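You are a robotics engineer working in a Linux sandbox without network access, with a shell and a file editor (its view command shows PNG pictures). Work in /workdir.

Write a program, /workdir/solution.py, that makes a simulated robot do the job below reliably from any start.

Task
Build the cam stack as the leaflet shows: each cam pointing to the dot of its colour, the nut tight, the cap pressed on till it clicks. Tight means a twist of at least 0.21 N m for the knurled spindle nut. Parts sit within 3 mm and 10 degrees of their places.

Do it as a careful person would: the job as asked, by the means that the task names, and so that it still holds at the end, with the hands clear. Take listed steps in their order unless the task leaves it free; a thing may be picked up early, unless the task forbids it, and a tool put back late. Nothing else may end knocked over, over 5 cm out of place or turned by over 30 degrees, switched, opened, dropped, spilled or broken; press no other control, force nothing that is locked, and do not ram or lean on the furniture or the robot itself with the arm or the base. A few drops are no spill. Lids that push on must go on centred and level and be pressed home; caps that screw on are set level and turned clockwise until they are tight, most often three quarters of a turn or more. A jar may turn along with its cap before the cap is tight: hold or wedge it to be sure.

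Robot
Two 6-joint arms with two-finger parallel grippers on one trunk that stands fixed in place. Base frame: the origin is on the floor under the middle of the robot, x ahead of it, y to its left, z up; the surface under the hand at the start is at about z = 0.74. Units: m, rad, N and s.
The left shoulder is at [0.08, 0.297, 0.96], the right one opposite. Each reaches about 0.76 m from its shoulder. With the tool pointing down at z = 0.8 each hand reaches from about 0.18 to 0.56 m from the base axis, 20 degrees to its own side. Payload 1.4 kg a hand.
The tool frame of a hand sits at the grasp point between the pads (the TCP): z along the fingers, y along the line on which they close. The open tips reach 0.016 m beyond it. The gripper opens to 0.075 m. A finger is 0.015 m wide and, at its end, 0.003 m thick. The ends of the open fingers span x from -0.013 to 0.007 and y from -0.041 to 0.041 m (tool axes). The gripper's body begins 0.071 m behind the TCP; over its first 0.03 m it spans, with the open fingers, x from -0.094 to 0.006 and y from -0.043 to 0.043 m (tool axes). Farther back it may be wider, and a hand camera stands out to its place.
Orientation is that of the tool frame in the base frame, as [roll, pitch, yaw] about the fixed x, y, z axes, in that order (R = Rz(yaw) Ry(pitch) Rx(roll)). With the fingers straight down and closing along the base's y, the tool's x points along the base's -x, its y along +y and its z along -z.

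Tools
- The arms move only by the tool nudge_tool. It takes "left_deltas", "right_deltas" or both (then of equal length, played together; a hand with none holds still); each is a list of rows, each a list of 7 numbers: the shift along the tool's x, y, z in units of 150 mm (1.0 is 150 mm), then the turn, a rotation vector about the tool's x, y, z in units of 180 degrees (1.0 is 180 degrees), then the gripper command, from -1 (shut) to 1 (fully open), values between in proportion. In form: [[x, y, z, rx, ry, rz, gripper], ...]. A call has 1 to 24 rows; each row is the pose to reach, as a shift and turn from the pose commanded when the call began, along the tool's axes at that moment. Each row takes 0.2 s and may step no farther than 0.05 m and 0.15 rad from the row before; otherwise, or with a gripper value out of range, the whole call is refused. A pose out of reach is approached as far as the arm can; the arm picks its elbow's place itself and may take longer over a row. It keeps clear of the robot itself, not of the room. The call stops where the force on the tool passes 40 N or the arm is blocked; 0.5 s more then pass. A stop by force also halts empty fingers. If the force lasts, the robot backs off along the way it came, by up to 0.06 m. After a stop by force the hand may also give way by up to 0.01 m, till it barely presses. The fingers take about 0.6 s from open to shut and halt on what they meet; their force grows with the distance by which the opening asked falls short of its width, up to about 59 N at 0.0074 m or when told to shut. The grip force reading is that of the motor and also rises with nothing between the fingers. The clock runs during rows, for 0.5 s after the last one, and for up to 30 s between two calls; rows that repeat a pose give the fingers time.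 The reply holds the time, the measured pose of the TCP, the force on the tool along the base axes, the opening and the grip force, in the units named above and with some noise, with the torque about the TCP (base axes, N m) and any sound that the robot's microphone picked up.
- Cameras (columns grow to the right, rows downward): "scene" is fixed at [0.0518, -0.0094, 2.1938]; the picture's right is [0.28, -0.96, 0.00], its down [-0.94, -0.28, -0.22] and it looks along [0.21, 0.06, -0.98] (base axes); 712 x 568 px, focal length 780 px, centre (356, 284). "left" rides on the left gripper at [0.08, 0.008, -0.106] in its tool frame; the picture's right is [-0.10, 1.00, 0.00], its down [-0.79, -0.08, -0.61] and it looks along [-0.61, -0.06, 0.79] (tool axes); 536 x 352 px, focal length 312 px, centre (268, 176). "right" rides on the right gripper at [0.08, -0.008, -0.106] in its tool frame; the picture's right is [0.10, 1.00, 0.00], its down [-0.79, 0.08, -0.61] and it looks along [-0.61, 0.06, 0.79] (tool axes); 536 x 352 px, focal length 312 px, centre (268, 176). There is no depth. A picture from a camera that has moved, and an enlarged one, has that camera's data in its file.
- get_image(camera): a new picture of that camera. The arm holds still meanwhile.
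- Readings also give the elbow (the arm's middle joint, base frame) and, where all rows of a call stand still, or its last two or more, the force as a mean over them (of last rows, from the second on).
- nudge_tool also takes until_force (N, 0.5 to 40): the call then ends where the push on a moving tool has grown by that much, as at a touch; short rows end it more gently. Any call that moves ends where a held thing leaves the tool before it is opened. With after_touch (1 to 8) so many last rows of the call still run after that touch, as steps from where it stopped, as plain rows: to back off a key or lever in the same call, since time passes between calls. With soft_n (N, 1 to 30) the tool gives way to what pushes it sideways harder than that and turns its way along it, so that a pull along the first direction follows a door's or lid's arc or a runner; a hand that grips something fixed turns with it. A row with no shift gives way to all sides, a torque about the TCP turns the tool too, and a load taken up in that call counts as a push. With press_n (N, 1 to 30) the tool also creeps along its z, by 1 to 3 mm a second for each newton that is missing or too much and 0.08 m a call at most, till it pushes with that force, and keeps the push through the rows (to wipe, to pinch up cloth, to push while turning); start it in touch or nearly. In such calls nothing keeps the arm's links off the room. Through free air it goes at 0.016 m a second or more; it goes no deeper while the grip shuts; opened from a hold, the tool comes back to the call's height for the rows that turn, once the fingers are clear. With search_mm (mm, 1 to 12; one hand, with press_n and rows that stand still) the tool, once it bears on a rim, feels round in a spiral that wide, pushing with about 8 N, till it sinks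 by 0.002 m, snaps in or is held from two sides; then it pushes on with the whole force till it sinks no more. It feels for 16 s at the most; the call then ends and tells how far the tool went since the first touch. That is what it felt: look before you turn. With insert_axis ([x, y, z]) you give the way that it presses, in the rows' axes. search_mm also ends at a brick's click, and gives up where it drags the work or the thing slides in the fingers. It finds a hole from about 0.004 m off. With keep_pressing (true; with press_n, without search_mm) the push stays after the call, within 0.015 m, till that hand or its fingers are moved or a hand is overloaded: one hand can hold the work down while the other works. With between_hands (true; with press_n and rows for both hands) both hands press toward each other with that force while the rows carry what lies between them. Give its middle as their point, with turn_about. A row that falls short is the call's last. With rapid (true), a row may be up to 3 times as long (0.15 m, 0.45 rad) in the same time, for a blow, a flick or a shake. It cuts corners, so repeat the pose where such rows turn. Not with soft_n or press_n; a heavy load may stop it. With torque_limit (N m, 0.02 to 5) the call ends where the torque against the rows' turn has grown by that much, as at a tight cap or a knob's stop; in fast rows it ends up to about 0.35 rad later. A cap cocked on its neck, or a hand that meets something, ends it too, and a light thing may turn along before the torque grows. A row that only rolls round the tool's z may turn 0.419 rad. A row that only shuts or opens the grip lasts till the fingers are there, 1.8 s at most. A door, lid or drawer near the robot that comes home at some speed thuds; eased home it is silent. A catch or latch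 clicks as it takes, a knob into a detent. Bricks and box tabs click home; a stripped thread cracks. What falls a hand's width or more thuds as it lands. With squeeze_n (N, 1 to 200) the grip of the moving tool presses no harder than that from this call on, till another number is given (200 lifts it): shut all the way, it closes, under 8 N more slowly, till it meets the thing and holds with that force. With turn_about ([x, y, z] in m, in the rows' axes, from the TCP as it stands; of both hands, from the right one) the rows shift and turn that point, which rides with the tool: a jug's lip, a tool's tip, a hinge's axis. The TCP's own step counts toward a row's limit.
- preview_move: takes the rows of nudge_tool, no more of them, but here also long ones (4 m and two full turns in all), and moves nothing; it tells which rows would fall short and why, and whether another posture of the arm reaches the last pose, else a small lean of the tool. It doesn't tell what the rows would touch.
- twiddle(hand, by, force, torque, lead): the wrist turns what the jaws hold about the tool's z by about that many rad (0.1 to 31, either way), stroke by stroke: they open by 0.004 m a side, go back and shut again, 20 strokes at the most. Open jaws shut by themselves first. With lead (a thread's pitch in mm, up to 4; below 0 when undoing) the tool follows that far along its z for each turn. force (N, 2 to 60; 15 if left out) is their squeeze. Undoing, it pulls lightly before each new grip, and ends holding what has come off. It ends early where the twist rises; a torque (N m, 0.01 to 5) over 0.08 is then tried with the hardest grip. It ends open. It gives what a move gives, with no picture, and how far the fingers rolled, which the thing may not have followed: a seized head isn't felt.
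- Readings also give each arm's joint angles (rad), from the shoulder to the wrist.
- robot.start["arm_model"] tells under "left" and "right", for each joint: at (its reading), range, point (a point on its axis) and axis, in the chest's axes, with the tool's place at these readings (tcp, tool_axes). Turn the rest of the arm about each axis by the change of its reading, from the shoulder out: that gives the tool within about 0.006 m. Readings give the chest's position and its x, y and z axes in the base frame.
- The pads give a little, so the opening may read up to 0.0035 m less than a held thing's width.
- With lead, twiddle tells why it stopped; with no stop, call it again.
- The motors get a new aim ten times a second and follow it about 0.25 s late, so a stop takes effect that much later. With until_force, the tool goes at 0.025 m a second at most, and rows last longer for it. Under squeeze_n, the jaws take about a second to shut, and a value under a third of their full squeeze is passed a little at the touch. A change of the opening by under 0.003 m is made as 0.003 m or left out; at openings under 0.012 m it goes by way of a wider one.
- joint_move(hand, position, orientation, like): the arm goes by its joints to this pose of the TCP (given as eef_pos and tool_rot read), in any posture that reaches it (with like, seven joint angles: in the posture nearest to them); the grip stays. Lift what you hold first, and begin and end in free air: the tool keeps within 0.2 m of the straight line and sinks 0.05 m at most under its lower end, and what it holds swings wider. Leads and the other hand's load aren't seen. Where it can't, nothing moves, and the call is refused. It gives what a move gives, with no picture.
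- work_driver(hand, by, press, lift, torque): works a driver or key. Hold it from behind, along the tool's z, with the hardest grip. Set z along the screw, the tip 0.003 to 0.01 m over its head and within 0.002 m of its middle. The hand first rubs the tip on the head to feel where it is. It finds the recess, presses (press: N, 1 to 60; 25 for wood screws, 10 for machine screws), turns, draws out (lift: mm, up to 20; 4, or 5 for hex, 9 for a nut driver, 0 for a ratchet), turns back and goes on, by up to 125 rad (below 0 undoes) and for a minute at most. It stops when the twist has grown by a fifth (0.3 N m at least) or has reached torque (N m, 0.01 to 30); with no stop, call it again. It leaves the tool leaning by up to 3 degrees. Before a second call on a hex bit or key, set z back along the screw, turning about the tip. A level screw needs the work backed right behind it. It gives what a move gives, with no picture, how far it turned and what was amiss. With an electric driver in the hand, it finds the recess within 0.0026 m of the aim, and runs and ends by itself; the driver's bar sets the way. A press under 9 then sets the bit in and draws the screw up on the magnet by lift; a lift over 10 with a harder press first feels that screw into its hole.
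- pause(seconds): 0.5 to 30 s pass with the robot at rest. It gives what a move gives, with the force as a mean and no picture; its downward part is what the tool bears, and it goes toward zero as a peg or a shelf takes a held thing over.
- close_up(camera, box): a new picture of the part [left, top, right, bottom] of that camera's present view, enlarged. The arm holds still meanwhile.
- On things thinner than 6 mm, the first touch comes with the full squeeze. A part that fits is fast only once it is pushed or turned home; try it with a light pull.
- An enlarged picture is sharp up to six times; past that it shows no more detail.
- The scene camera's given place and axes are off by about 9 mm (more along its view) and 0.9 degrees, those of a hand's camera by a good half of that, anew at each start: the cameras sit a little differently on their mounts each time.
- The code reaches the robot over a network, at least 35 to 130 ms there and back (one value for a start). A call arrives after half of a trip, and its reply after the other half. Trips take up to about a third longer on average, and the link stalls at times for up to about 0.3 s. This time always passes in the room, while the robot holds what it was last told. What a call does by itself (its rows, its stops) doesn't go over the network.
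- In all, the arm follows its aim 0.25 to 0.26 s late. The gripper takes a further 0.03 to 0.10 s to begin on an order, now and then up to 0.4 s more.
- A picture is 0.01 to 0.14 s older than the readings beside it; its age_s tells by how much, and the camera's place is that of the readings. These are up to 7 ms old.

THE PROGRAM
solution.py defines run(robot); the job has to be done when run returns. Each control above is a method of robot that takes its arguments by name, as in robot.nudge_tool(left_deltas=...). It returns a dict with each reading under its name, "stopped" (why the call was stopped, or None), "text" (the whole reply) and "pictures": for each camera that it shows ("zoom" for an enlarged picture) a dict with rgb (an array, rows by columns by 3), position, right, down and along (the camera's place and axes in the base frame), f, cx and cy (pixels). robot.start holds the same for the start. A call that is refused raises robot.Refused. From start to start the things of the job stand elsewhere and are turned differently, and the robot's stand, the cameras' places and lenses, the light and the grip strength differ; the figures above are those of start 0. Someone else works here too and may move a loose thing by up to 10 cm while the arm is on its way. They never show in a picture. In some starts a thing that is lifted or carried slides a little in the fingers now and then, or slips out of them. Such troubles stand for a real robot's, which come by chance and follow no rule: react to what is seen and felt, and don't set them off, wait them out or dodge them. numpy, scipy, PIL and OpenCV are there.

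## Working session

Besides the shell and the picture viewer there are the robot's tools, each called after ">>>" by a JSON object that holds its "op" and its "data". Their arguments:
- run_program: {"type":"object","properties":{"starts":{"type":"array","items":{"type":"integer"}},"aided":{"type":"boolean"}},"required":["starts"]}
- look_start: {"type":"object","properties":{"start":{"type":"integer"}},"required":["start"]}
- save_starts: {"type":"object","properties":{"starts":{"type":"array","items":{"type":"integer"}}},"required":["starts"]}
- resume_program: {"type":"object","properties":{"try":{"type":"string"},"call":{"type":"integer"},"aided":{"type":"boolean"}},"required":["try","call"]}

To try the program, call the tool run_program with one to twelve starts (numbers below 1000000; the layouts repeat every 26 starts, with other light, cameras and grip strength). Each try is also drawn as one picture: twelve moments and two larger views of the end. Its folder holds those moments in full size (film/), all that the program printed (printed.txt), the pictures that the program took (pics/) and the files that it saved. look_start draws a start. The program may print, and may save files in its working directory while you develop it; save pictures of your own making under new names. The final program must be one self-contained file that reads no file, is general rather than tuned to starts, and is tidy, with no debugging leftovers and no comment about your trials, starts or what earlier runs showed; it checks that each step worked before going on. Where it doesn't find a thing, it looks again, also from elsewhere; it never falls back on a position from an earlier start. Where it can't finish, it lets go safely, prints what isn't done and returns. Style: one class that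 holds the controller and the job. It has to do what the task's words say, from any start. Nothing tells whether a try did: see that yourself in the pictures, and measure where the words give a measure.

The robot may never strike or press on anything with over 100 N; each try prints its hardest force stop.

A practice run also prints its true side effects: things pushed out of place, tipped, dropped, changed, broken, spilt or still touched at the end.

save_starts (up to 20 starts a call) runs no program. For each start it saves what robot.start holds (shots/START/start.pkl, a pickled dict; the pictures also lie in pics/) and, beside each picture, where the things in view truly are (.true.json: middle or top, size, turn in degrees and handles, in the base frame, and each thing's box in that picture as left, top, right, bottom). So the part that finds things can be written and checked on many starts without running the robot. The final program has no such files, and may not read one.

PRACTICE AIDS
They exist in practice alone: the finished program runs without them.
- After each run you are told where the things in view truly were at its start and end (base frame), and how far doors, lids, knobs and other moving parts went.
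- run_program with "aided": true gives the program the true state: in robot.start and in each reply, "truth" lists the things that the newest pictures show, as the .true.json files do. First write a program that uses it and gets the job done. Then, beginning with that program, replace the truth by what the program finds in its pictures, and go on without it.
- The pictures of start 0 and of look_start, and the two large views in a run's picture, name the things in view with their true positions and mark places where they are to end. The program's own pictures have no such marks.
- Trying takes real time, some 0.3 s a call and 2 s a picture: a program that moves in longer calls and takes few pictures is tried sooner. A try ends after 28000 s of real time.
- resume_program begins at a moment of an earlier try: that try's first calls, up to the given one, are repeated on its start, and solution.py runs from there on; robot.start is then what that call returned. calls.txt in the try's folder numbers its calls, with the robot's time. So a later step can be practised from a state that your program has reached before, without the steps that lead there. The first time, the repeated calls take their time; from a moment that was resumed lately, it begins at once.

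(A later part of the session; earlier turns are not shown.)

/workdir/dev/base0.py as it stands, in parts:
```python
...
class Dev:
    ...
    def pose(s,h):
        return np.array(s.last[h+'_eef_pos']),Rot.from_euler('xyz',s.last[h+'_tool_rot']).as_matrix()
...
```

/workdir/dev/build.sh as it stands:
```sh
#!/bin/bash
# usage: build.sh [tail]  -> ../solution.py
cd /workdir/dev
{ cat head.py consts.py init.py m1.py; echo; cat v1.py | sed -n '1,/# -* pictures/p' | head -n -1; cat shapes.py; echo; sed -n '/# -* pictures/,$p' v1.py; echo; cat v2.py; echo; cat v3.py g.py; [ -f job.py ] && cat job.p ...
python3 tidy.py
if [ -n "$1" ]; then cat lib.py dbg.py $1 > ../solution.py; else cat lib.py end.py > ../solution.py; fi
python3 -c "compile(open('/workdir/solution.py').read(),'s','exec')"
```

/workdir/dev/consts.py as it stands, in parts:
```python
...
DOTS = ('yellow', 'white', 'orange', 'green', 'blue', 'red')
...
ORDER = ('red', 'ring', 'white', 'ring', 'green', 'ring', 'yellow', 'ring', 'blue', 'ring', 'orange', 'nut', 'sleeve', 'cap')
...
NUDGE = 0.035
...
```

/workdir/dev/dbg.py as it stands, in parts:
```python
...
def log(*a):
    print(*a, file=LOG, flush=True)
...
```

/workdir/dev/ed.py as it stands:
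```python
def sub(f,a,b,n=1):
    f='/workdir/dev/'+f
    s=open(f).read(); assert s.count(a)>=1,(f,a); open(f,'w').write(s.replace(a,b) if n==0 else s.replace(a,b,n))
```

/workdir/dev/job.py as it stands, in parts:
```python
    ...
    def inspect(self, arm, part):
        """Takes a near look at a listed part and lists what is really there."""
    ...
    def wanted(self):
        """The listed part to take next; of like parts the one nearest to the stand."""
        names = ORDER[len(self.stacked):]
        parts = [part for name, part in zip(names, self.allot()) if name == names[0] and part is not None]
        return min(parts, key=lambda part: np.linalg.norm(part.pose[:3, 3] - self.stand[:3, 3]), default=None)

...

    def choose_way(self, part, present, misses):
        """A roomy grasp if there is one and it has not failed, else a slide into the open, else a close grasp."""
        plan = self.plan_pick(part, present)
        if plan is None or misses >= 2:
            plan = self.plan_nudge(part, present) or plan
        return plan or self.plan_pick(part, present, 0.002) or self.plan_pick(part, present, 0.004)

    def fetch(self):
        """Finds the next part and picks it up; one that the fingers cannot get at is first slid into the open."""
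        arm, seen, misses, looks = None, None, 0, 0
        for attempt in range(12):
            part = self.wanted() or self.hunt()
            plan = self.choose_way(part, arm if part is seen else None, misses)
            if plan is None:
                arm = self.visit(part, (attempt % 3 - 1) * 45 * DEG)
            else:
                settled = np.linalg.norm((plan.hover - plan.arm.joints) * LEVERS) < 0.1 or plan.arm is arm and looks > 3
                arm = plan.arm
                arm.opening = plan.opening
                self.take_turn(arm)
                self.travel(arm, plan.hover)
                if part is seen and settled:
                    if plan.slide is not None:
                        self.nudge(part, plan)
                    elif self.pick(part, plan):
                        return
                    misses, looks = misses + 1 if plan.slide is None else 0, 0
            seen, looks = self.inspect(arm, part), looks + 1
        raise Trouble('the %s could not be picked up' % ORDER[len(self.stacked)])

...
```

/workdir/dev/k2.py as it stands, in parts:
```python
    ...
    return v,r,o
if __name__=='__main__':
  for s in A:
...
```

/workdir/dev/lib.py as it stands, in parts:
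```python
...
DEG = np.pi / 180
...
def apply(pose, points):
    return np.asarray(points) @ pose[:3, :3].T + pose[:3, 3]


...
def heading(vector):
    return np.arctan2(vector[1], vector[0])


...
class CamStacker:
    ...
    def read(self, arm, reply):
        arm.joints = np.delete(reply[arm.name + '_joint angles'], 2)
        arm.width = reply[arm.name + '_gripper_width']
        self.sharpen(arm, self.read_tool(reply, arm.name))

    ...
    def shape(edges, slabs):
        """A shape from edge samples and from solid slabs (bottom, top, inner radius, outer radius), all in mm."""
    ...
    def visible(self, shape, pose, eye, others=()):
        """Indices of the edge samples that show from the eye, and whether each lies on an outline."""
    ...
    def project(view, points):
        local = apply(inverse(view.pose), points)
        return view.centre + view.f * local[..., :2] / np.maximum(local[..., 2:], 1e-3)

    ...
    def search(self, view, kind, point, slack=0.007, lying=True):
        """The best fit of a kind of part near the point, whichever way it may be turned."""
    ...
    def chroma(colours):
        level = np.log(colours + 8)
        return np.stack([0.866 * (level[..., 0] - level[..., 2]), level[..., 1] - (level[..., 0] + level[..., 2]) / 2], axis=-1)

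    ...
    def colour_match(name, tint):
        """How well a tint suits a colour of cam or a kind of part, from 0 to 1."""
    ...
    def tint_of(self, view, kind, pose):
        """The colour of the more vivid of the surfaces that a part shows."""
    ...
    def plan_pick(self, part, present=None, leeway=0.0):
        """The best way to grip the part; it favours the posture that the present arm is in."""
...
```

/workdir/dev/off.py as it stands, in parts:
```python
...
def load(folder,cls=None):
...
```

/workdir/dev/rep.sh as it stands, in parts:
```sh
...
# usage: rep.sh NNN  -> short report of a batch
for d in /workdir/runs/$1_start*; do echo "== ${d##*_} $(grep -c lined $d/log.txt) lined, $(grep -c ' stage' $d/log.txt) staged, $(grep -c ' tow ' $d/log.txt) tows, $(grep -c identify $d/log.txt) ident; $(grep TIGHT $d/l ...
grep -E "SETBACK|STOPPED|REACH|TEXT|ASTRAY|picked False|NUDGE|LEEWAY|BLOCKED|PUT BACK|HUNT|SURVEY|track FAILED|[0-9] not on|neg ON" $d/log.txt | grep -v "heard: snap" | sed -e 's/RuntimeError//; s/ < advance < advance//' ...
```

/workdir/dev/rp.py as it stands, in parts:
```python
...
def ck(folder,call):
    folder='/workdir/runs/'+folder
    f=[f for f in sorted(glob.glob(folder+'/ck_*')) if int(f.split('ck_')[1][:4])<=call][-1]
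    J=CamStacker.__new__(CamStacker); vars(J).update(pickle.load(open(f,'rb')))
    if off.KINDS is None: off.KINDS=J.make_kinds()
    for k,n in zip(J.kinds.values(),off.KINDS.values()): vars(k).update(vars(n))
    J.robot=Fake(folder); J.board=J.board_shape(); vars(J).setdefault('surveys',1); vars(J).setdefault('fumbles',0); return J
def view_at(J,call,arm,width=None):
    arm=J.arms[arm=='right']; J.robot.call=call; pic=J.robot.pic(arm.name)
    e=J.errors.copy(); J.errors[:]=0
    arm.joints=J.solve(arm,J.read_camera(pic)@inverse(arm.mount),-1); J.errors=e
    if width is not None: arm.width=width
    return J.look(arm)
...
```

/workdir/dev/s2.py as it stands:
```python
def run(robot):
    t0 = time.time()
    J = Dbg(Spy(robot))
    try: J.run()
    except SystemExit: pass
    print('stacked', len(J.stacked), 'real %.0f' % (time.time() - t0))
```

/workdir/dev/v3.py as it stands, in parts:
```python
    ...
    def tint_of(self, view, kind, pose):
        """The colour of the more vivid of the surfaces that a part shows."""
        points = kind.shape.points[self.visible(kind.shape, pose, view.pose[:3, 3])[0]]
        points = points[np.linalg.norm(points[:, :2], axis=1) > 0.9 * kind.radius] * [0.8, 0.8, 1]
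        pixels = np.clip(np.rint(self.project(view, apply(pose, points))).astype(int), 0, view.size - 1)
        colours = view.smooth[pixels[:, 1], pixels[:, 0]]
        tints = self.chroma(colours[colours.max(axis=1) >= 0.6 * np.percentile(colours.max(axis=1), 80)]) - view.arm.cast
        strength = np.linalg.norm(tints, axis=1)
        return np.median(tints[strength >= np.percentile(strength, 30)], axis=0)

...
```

View /tmp/a.png

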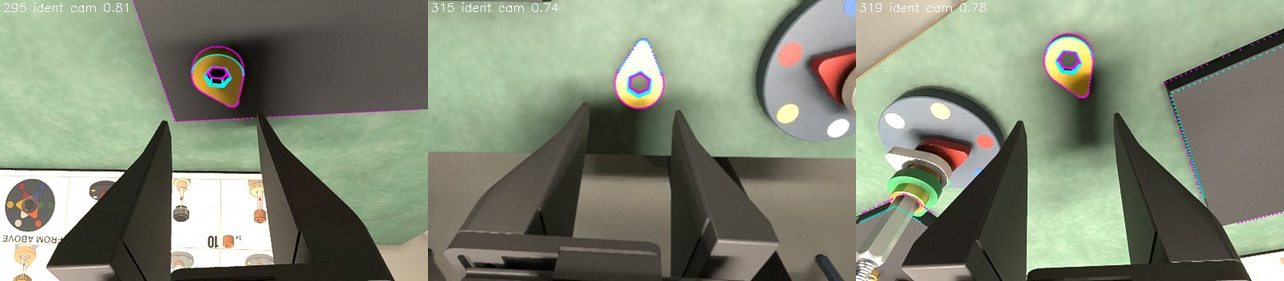

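```bash
cd /workdir/dev; grep -n "def chroma" -A6 v*.py | cut -d- -f3-; grep -n "smooth=" v*.py; cat > col.py <<'EOF'
import sys,re
from rp import *
out=[]
for folder in sorted(glob.glob('/workdir/runs/04[345]_start*'))[int(sys.argv[1])::2]:
    run=os.path.basename(folder); L=open(folder+'/log.txt').read().split('\n'); pend=[]; step=0
    for i,l in enumerate(L):
        if ' DONE ' in l: step+=1; pend=[]
        m=re.match(r'\s*(\d+)\s+identify cam (\S+)',l)
        if m and step<14 and ORDER[step] in DOTS and float(m.group(2))>0.5:
            a=re.search(r'learn (\w+) table',L[i+1])
            if a: pend.append((int(m.group(1)),a.group(1)))
        m=re.match(r'\s*(\d+)\s+(pick|NUDGE) cam .*?\[([^\]]*)\]',l)
        if m:
            p=np.array(m.group(3).split(),float)/1e3
            for call,arm in pend[-3:]+pend[:-3][:2]:
                try:
                    J=ck(run,call); v=view_at(J,call,arm,0.048); kind=J.kinds['cam']
                    f=J.search(v,kind,p,0.02)
                    if f.score<0.55: continue
                    pts=kind.shape.points[J.visible(kind.shape,f.pose,v.pose[:3,3])[0]]
                    pts=pts[np.linalg.norm(pts[:,:2],axis=1)>0.9*kind.radius]*[0.8,0.8,1]
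                    px=np.clip(np.rint(J.project(v,apply(f.pose,pts))).astype(int),0,v.size-1)
                    out.append(dict(run=run,call=call,arm=arm,name=ORDER[step],colours=v.smooth[px[:,1],px[:,0]],cast=v.arm.cast,tint=J.tint_of(v,kind,f.pose)))
                except Exception as e: print(run,call,repr(e))
            pend=[]
pickle.dump(out,open('camcol%s.pkl'%sys.argv[1],'wb')); print(len(out))
EOF
(timeout 550 python3 col.py 0 & timeout 550 python3 col.py 1; wait) 2>&1 | tail
```

```text
v3.py:122:    def chroma(colours):
        level = np.log(colours + 8)
        return np.stack([0.866 * (level[..., 0] - level[..., 2]), level[..., 1] - (level[..., 0] + level[..., 2]) / 2], axis=-1)

    def from_above(self, view, image, places, height):
        """The image's values at places on a level plane; zero where the view doesn't show them."""
        pixels = self.project(view, np.dstack([places, np.full(places.shape[:2], height)])).astype(np.float32)
v1.py:87:        return Record(rgb=rgb, smooth=cv2.GaussianBlur(rgb.astype(np.float32), (0, 0), 0.8), pose=pose, f=picture['f'],
170
184
```

```bash
cd /workdir/dev; cat > col2.py <<'EOF'
from rp import *
np.set_printoptions(precision=2,suppress=True,linewidth=200)
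D=pickle.load(open('camcol0.pkl','rb'))+pickle.load(open('camcol1.pkl','rb'))
C=CamStacker
def old(d):
    c=d['colours']; t=C.chroma(c[c.max(axis=1)>=0.6*np.percentile(c.max(axis=1),80)])-d['cast']; s=np.linalg.norm(t,axis=1)
    return np.median(t[s>=np.percentile(s,30)],axis=0)
def new(d,top=248,least=0.1):
    c=d['colours']; ok=c.max(axis=1)<top
    if ok.mean()>least: c=c[ok]
    t=C.chroma(c[c.max(axis=1)>=0.6*np.percentile(c.max(axis=1),80)])-d['cast']; s=np.linalg.norm(t,axis=1)
    return np.median(t[s>=np.percentile(s,30)],axis=0)
def rep(fn):
    for n in DOTS:
        T=np.array([fn(d) for d in D if d['name']==n]); h=np.degrees(np.arctan2(T[:,1],T[:,0])); 
        if n=='blue': h%=360
        s=np.linalg.norm(T,axis=1); m=np.array([C.colour_match(n,t) for t in T])
        wrong=sum(max(DOTS,key=lambda k:C.colour_match(k,t))!=n for t in T)
        print('%-7s n %3d hue'%(n,len(T)),np.percentile(h,[0,5,50,95,100]).round(0),'str',np.percentile(s,[0,5,50,95,100]),'match',np.percentile(m,[0,5,50]),'wrong',wrong)
if __name__=='__main__':
    rep(old); print(); rep(new)
    for d in D:
        c=d['colours']; clip=(c.max(axis=1)>248).mean()
        if d['name']!='white' and (clip>0.3 or C.colour_match(d['name'],old(d))<0.6):
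            a,b=old(d),new(d); print(d['run'][4:],d['call'],d['name'],'clip %.2f old %.0f/%.2f new %.0f/%.2f'%(clip,heading(a)/DEG,np.linalg.norm(a),heading(b)/DEG,np.linalg.norm(b)),np.median(c,axis=0).round())
EOF
python3 col2.py | head -60
```

```text
yellow  n  78 hue [17. 18. 21. 32. 50.] str [0.1  0.47 1.03 1.31 1.36] match [0.03 0.95 0.97] wrong 3
white   n  56 hue [-159.    1.   13.  102.  162.] str [0.01 0.02 0.12 0.15 0.17] match [0.73 0.83 0.93] wrong 0
orange  n  64 hue [-6. -5. -2.  2. 14.] str [0.44 0.58 0.91 1.2  1.33] match [0.86 0.94 0.98] wrong 0
green   n  47 hue [ 80.  91.  97. 103. 109.] str [0.22 0.34 0.44 0.6  0.74] match [0.39 0.81 0.93] wrong 1
blue    n  68 hue [180. 182. 187. 193. 195.] str [0.29 0.33 0.62 0.8  0.81] match [0.7  0.75 0.95] wrong 0
red     n  41 hue [-25. -24. -23. -22. -20.] str [0.7  0.7  1.05 1.18 1.22] match [0.99 0.99 1.  ] wrong 0

yellow  n  78 hue [17. 18. 20. 24. 50.] str [0.1  0.75 1.2  1.37 1.43] match [0.03 0.95 0.97] wrong 1
white   n  56 hue [ -2.   4.  12.  54. 162.] str [0.01 0.04 0.13 0.15 0.18] match [0.69 0.81 0.9 ] wrong 0
orange  n  64 hue [-6. -5. -2.  1. 14.] str [0.44 0.62 0.99 1.23 1.33] match [0.86 0.94 0.99] wrong 0
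green   n  47 hue [ 80.  91.  97. 103. 109.] str [0.22 0.34 0.44 0.6  0.74] match [0.39 0.81 0.93] wrong 1
blue    n  68 hue [180. 182. 187. 193. 195.] str [0.29 0.33 0.62 0.8  0.81] match [0.7  0.75 0.95] wrong 0
red     n  41 hue [-25. -24. -23. -22. -20.] str [0.7  0.7  1.05 1.18 1.22] match [0.99 0.99 1.  ] wrong 0
start93 295 yellow clip 0.48 old 21/0.88 new 20/1.08 [247. 213.  91.]
start93 443 orange clip 0.41 old -1/1.07 new -0/1.18 [235. 138.  78.]
start130 326 yellow clip 0.55 old 22/0.86 new 20/1.10 [251. 211.  91.]
start130 485 orange clip 0.53 old -1/0.88 new -1/0.99 [249. 145.  87.]
start134 246 yellow clip 0.67 old 22/0.88 new 21/1.25 [254. 236. 133.]
start134 367 orange clip 0.41 old -0/0.98 new -1/1.04 [231. 119.  63.]
start146 253 yellow clip 0.65 old 24/0.88 new 21/1.33 [254. 238. 105.]
start146 273 yellow clip 0.76 old 28/0.76 new 21/1.40 [254. 254. 139.]
start146 294 yellow clip 0.32 old 20/1.03 new 20/1.12 [233. 195.  74.]
start149 456 orange clip 0.36 old -4/0.91 new -3/1.05 [235. 127.  77.]
start149 467 orange clip 0.32 old -2/0.95 new -1/1.10 [215. 111.  64.]
start151 304 yellow clip 0.67 old 25/0.75 new 22/1.37 [255. 235. 120.]
start101 464 orange clip 0.60 old 1/1.03 new 1/1.18 [252. 159.  95.]
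start103 396 orange clip 0.33 old -3/0.87 new -4/0.93 [225. 121.  71.]
start103 401 orange clip 0.60 old -3/0.84 new -2/1.06 [252. 146.  89.]
start78 283 yellow clip 0.80 old 22/0.68 new 19/0.95 [254. 240. 142.]
start78 288 yellow clip 1.00 old 30/0.47 new 30/0.47 [255. 254. 167.]
start78 294 yellow clip 0.85 old 26/0.59 new 20/1.02 [255. 254. 165.]
start78 299 yellow clip 0.71 old 26/0.55 new 20/1.03 [254. 247. 145.]
start78 303 yellow clip 0.35 old 19/0.94 new 20/1.01 [225. 178.  77.]
start78 318 yellow clip 0.91 old 27/0.47 new 27/0.47 [254. 250. 163.]
start78 345 yellow clip 0.80 old 21/0.64 new 20/1.10 [254. 245. 151.]
start78 351 yellow clip 0.78 old 23/0.68 new 20/1.10 [255. 237. 129.]
start78 333 yellow clip 0.74 old 22/0.67 new 19/1.04 [254. 236. 128.]
start78 399 yellow clip 0.81 old 22/0.66 new 20/1.06 [254. 247. 150.]
start78 408 yellow clip 0.81 old 30/0.45 new 20/1.22 [254. 254. 157.]
start78 356 yellow clip 0.58 old 24/0.53 new 19/0.87 [248. 235. 139.]
start78 552 orange clip 0.44 old -0/1.05 new -0/1.14 [244. 131.  73.]
start96 290 yellow clip 0.58 old 22/0.88 new 22/1.30 [254. 217. 105.]
start96 428 orange clip 0.84 old 10/0.50 new 1/1.24 [254. 223. 169.]
start96 430 orange clip 1.00 old 14/0.44 new 14/0.44 [255. 226. 169.]
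start131 307 yellow clip 0.50 old 24/0.91 new 22/1.40 [248. 227. 105.]
start133 269 yellow clip 0.66 old 23/0.87 new 21/1.26 [252. 225. 104.]
start133 386 orange clip 0.47 old -0/1.08 new 0/1.16 [247. 141.  77.]
start138 207 green clip 0.00 old 80/0.22 new 80/0.22 [79. 99. 76.]
start138 414 orange clip 0.73 old -0/0.87 new 0/1.18 [254. 160. 100.]
start142 402 orange clip 0.31 old -0/1.08 new 0/1.12 [242. 146.  90.]
start147 287 yellow clip 0.50 old 23/0.86 new 21/1.13 [248. 226. 116.]
start150 876 yellow clip 0.78 old 45/0.16 new 21/0.99 [249. 251. 215.]
start150 880 yellow clip 0.80 old 33/0.61 new 21/1.39 [255. 254. 147.]
start150 884 yellow clip 0.82 old 43/0.18 new 22/1.20 [251. 253. 216.]
start150 315 yellow clip 0.92 old 50/0.10 new 50/0.10 [254. 254. 233.]
start150 319 yellow clip 0.80 old 32/0.61 new 21/1.43 [255. 254. 152.]
start150 1009 orange clip 0.47 old -1/0.94 new -0/1.14 [246. 134.  80.]
start153 291 yellow clip 0.70 old 21/0.58 new 19/0.87 [251. 254. 182.]
start153 422 orange clip 0.58 old -0/0.67 new -1/0.86 [249. 198. 159.]
start155 401 orange clip 0.46 old -1/0.85 new -1/1.02 [244. 149.  85.]
```

```bash
cd /workdir/dev; cat > col3.py <<'EOF'
from col2 import *
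print(np.percentile([len(d['colours']) for d in D],[0,50,100]))
for least in (0.05,0.02): rep(lambda d:new(d,248,least)); print()
for d in D:
    c=d['colours']; clip=(c.max(axis=1)>248).mean()
    if clip>0.88: b=new(d,248,0.0); print(d['run'][4:],d['call'],d['name'],'clip %.3f new %.0f/%.2f'%(clip,heading(b)/DEG,np.linalg.norm(b)))
EOF
python3 col3.py; grep -n "tint" job.py g.py v1.py v2.py | cut -c1-170; sed -n 128,200p v3.py | grep -n "cast" 
```

```text
[ 80. 129. 141.]
yellow  n  78 hue [17. 18. 20. 22. 30.] str [0.47 0.78 1.2  1.37 1.43] match [0.94 0.95 0.97] wrong 0
white   n  56 hue [ -2.   4.  12.  51. 149.] str [0.01 0.04 0.13 0.15 0.18] match [0.69 0.81 0.9 ] wrong 0
orange  n  64 hue [-6. -5. -2.  1. 14.] str [0.44 0.62 0.99 1.23 1.33] match [0.86 0.94 0.99] wrong 0
green   n  47 hue [ 80.  91.  97. 103. 109.] str [0.22 0.34 0.44 0.6  0.74] match [0.39 0.81 0.93] wrong 1
blue    n  68 hue [180. 182. 187. 193. 195.] str [0.29 0.33 0.62 0.8  0.81] match [0.7  0.75 0.95] wrong 0
red     n  41 hue [-25. -24. -23. -22. -20.] str [0.7  0.7  1.05 1.18 1.22] match [0.99 0.99 1.  ] wrong 0

yellow  n  78 hue [17. 18. 20. 22. 30.] str [0.47 0.78 1.2  1.37 1.43] match [0.94 0.95 0.97] wrong 0
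white   n  56 hue [-2.  4. 12. 42. 87.] str [0.01 0.06 0.13 0.15 0.18] match [0.69 0.81 0.9 ] wrong 0
orange  n  64 hue [-6. -5. -2.  1. 14.] str [0.44 0.62 0.99 1.23 1.33] match [0.86 0.94 0.99] wrong 0
green   n  47 hue [ 80.  91.  97. 103. 109.] str [0.22 0.34 0.44 0.6  0.74] match [0.39 0.81 0.93] wrong 1
blue    n  68 hue [180. 182. 187. 193. 195.] str [0.29 0.33 0.62 0.8  0.81] match [0.7  0.75 0.95] wrong 0
red     n  41 hue [-25. -24. -23. -22. -20.] str [0.7  0.7  1.05 1.18 1.22] match [0.99 0.99 1.  ] wrong 0

start100 166 white clip 1.000 new 87/0.01
start101 184 white clip 0.953 new 21/0.11
start78 288 yellow clip 1.000 new 30/0.47
start78 318 yellow clip 0.908 new 19/0.78
start96 430 orange clip 1.000 new 14/0.44
start150 154 white clip 0.906 new 72/0.02
start150 315 yellow clip 0.916 new 21/1.12
job.py:223:        held = Record(kind=kind, span=span, grasp=self.face_up(kind, grasp), name=ORDER[len(self.stacked)], tint=part.tint)
job.py:257:        part = Record(kind=arm.held.kind, pose=rest, merit=1.0, tint=arm.held.tint)
job.py:363:        part = Record(kind=self.seat()[0], pose=self.stand @ pose, tint=None)
7:        tint = self.chroma(view.smooth) - view.arm.cast
```

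```bash
cd /workdir/runs; awk '$1>=575 && $1<=690' 045_start145/log.txt | grep -v "learn" | cut -c1-150 | head -50; echo ====;  grep -v "learn" 045_start154/log.txt | awk '$1>=345 && $1<=450' | cut -c1-130 | head -50
```

```text
 578 ON SPINDLE nut 0.74 [0.2 0.6 6.1|0.1 0.3 0.1]
 580   swivel -65 twist 0.08 push 0/0 [-0.5 -1.6 -0.2|-0.2 -0.3 0.5]
 586   swivel -65 twist 0.08 push 0/-0 [-0.6 -1.7 -0.4|0.1 -0.1 0.5]
 590   swivel -65 twist 0.09 push 0/0 [-0.7 -1.9 -0.1|-0.2 -0.3 0.4]
 594   swivel -65 twist 0.09 push 0/2 [-0.2 -0.6 -0.1|0.1 -0.1 0.5]
 598 ON SPINDLE nut 0.75 [0.1 0.6 3.9|0.1 0.1 0.2]
 600   swivel -65 twist 0.13 push 0/1 [-0.4 -1.3 -0.7|-0.0 -0.2 1.0]
 604   swivel -65 twist 0.10 push 0/1 [-0.6 -2.0 -0.3|-0.2 -0.1 0.8]
 608   swivel -65 twist 0.13 push 0/1 [-0.7 -1.8 -0.2|-0.3 -0.3 0.6]
 612   swivel 43 twist 0.11 push 0/0 [-2.9 -1.4 -0.8|-0.0 0.5 0.1]
 613   swivel 22 twist 0.10 push 0/-1 [-2.6 -0.4 -0.7|0.2 0.4 0.3]
 614   swivel 0 twist 0.08 push 0/0 [-2.5 -0.3 -0.9|0.2 0.5 0.4]
 615   swivel -22 twist 0.06 push 0/1 [-1.4 -0.7 0.0|-0.1 -0.2 0.3]
 616   swivel -43 twist 0.08 push 0/0 [-0.8 -0.7 -0.1|-0.1 -0.0 0.5]
 617   swivel -65 twist 0.18 push 0/-0 [-0.3 -1.2 0.1|0.1 -0.1 0.9]
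 623   swivel 26 twist 0.07 push 12/9 [-1.1 -1.9 -3.7|0.1 0.2 0.4]
 624   swivel 22 twist 0.07 push 12/3 [-0.8 -1.5 -2.4|-0.0 -0.0 0.5]
 625   swivel 18 twist 0.10 push 12/8 [-0.9 -1.4 -4.0|0.1 0.1 0.2]
 626   swivel 14 twist 0.10 push 12/4 [-1.1 -1.6 -2.7|-0.1 -0.1 0.3]
 627   swivel 10 twist 0.06 push 12/9 [-1.1 -1.8 -3.6|-0.0 0.1 0.3]
 628   swivel 6 twist 0.09 push 12/5 [-0.8 -1.8 -2.7|-0.0 -0.1 0.2]
 629   swivel 2 twist 0.08 push 12/5 [-1.1 -1.6 -3.3|0.0 0.1 0.2]
 630   swivel -2 twist 0.12 push 12/4 [-1.2 -1.9 -2.7|-0.2 0.1 0.3]
 631   swivel -6 twist 0.14 push 12/4 [-1.0 -1.8 -2.5|0.0 0.0 0.3]
 632   swivel -10 twist 0.10 push 12/8 [-0.9 -2.2 -2.5|0.0 0.2 0.4]
 633   swivel -14 twist 0.04 push 12/11 [-0.9 -2.0 -2.8|0.0 0.2 0.1]
 634   swivel -18 twist 0.06 push 12/10 [-1.1 -1.9 -2.7|-0.2 -0.1 -0.1]
 635   swivel -22 twist 0.12 push 12/4 [-1.0 -2.2 -2.6|-0.1 -0.0 0.5]
 636   swivel -26 twist 0.11 push 12/9 [-1.4 -2.1 -3.0|-0.1 0.2 -0.0]
 637   swivel -30 twist 0.08 push 12/9 [-1.5 -2.1 -3.1|-0.1 0.3 0.2]
 638   swivel -34 twist 0.10 push 12/10 [-1.5 -2.0 -3.1|-0.1 0.2 -0.1]
 639   swivel -38 twist 0.10 push 12/9 [-1.5 -2.2 -3.2|-0.1 0.2 0.1]
 640 TIGHTENED 0.05 idle 0.09 left lean 0
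 645 SETBACK RuntimeError('the nut is not tight') check_step < advance < advance
 653 ON SPINDLE nut 0.71 [0.5 -0.1 0.7|0.0 0.2 0.1]
 659 ON SPINDLE nut 0.69 [0.2 0.7 1.4|-0.2 0.4 -0.0]
 662   swivel 43 twist 0.14 push 0/-1 [-1.0 -1.1 -1.6|0.0 0.3 0.8]
 663   swivel 22 twist 0.26 push 0/0 [-1.8 -1.3 -1.6|-0.0 0.3 1.3]
 668   swivel 26 twist 0.24 push 12/10 [-2.0 -1.6 -2.4|0.0 0.3 1.8]
 669   swivel 22 twist 0.35 push 12/9 [-1.6 -1.4 -2.5|0.4 0.7 2.0]
 670   swivel 18 twist 0.37 push 12/5 [-1.1 -2.0 -1.7|-0.0 0.3 2.3]
 671   swivel 14 twist 0.43 push 12/4 [-1.2 -1.5 -1.8|-0.1 0.2 2.2]
 672 TIGHTENED 0.34 idle 0.09 left lean 0
 677 DONE nut t 1318
 677 neg not on spindle sleeve 0.26 [0.1 0.0 4.6|-0.0 -0.0 -0.0]
 680   identify cam 0.18 ring 0.27 sleeve 0.81 nut 0.22 cap 0.17 [ 5.5  5.9 -0.1] tilt 2
 681  pick sleeve right  cost 1.5 tilt 16 span 18 elbow 2.05 [ 417.1 -332.7  747. ]
 683    refit sleeve 0.77 [0.9 -2.5 -2.2|-1.1 0.7 0.7]
 685   eased [-2.0 1.2 -0.1|0.1 0.4 0.0]
 687   centred [-0.1 0.7 0.1|-0.6 -0.1 -0.0]
====
 345   slid to 117.0 [-0.2 0.9 -0.6|0.2 -0.1 0.2] F 1.2
 346   slid to 101.4 [1.3 -0.7 1.7|0.3 -0.3 -0.2] F 2.7
 352 ON SPINDLE ring 0.78 [-0.1 0.3 -0.2|0.2 -0.2 -0.1]
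 352 DONE ring t 646
 352 neg not on spindle blue 0.16 [-0.2 0.0 4.5|-0.2 -0.1 0.3]
 355   identify cam 0.59 ring 0.22 sleeve 0.25 nut 0.27 cap 0.00 [ 3.8 -0.2  1.6] tilt 35
 357   identify cam 0.57 ring 0.33 sleeve 0.25 nut 0.28 cap 0.00 [-4.9  1.5 -0.2] tilt 35
 358  NUDGE cam left cost 2.0 tilt 30 [595.3 416.4 758.8] [-15.3  35.6   0. ]
 360    refit cam 0.82 [0.7 -2.1 -0.4|-0.2 0.4 -0.4]
 361   shut 0.0 pad [588.  420.3 787.1] F [-9.9, -2.6, 2.1]
 365   eased [0.2 1.2 3.1|0.3 -0.1 -0.0]
 369   identify cam 0.41 ring 0.31 sleeve 0.15 nut 0.24 cap 0.00 [ -6.2 -11.6   8.7] tilt 96
 375   identify cam 0.54 ring 0.21 sleeve 0.24 nut 0.27 cap 0.00 [-0.4 -0.3  0. ] tilt 32
 376  NUDGE cam left cost 1.5 tilt 30 [596.7 426.6 753.6] [-8.7 37.4  0. ]
 378    refit cam 0.80 [0.7 -2.0 -0.0|0.2 0.9 0.4]
 379   shut 0.0 pad [587.4 425.8 777.9] F [-8.0, -2.6, 1.8]
 383   eased [3.3 1.7 1.9|0.3 -0.4 0.1]
 387   identify cam 0.32 ring 0.30 sleeve 0.30 nut 0.28 cap 0.00 [ 12.4 -25.3  -6.4] tilt 3
 393   identify cam 0.78 ring 0.36 sleeve 0.37 nut 0.35 cap 0.00 [ 0.4  1.  -1.4] tilt 0
 396   identify cam 0.72 ring 0.36 sleeve 0.48 nut 0.18 cap 0.04 [4.9 3.8 1.1] tilt 3
 398   identify cam 0.73 ring 0.28 sleeve 0.37 nut 0.17 cap 0.02 [-2.8 -4.8  1.8] tilt 5
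 399  pick cam left  cost 6.8 tilt -20 span 36 elbow 0.58 [599.7 431.5 744.5]
 401    refit cam 0.70 [6.6 2.9 -0.1|1.8 0.4 -0.1]
 402  picked False width 48.0 
 403   identify cam 0.70 ring 0.30 sleeve 0.43 nut 0.16 cap 0.01 [5.1 6.2 1.9] tilt 5
 406   identify cam 0.73 ring 0.16 sleeve 0.18 nut 0.29 cap 0.00 [-12.9 -11.1   0.4] tilt 1
 409   identify cam 0.73 ring 0.36 sleeve 0.46 nut 0.18 cap 0.02 [4.3 7.  1.1] tilt 3
 412   identify cam 0.76 ring 0.27 sleeve 0.33 nut 0.32 cap 0.00 [-5.4 -6.9  0.2] tilt 1
 412 SETBACK RuntimeError('the blue could not be picked up') fetch < advance < advance
 420   identify cam 0.70 ring 0.34 sleeve 0.29 nut 0.22 cap 0.02 [2.  5.2 2.7] tilt 7
 421  pick cam left  cost 2.4 tilt -12 span 36 elbow 0.76 [601.1 435.9 744.5]
 423    refit cam 0.80 [-0.6 -4.4 0.9|0.5 0.5 -1.2]
 424   BLOCKED [4.6 3.0 16.0|0.5 -1.4 0.0]
 425  picked False width 48.0 
 426   identify cam 0.69 ring 0.30 sleeve 0.27 nut 0.22 cap 0.01 [1.4 3.6 2.3] tilt 6
 429   identify cam 0.72 ring 0.35 sleeve 0.51 nut 0.18 cap 0.02 [7.3 3.5 0.4] tilt 1
 433   identify cam 0.75 ring 0.27 sleeve 0.25 nut 0.30 cap 0.00 [-10.1  -9.4   0.3] tilt 1
 436   identify cam 0.71 ring 0.33 sleeve 0.41 nut 0.17 cap 0.02 [6.8 8.  0.8] tilt 2
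 437  pick cam left  cost 2.6 tilt -16 span 36 elbow 0.72 [606.  438.  744.5]
 439    refit cam 0.59 [-6.4 -5.1 -4.2|10.8 0.9 0.7]
 443   eased [1.1 -0.5 2.8|-0.4 -0.6 -0.0]
 445   centred [0.8 -0.7 2.4|0.8 0.0 -0.3]
 446   shut 34.4 pad [598.9 433.  750.5] F [-1.9, 1.4, 1.1]
 446   gripped [ 0.9 -1.7 17. ]
 448    refit cam 0.87 [-0.6 0.4 1.9|0.5 0.1 -0.9]
 448  picked True width 34.4 [ 0.7  0.1 15. ]
 448  place blue left slant -15 [ 0.7  0.1 15. ]
```

```bash
cd /workdir/dev; python3 - <<'EOF'
from ed import sub
sub('v3.py','''        """The colour of the more vivid of the surfaces that a part shows."""
''','''        """The colour of the more vivid of the surfaces that a part shows, leaving out those that glare if it can."""
''')
sub('v3.py','''        colours = view.smooth[pixels[:, 1], pixels[:, 0]]
        tints =''','''        colours = view.smooth[pixels[:, 1], pixels[:, 0]]
        matt = colours.max(axis=1) < 248
        colours = colours[matt] if matt.mean() > 0.03 else colours
        tints =''')
sub('job.py','''    def choose_way(self, part, present, misses):
        """A roomy grasp if there is one and it has not failed, else a slide into the open, else a close grasp."""
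        plan = self.plan_pick(part, present)
        if plan is None or misses >= 2:
''','''    def choose_way(self, part, present, stuck):
        """A roomy grasp if there is one and it has not failed, else a slide into the open, else a close grasp."""
        plan = self.plan_pick(part, present)
        if plan is None or stuck:
''')
sub('job.py','arm if part is seen else None, misses)','arm if part is seen else None, misses >= 2 or looks > 5)')
EOF
grep -n "choose_way" *.py | grep -v "^lib\|^job"; ./build.sh s2.py; cat > t78.py <<'EOF'
from rp import *
np.set_printoptions(precision=2,suppress=True,linewidth=200)
J=ck('045_start150',315)
R=J.arms[1]
for call in (315,323,331):
    part=J.wanted(); view_at(J,call,'right',0.048); seen=J.inspect(R,part); print(call,seen.tint,J.wanted() is seen)
EOF
python3 t78.py
```

```text
mc.py:7:        J=ck('042_start61',c); p=J.choose_way(J.wanted(),None,0); print(p and (p.leeway if p.slide is None else 'nudge',round(p.cost,1),p.pose[:3,3],p.pose[:3,2]))
mc.py:24:        p=J.choose_way(part,None,0)
315 [1.04 0.4 ] True
323 [0.98 0.38] True
331 [1.02 0.4 ] True
```

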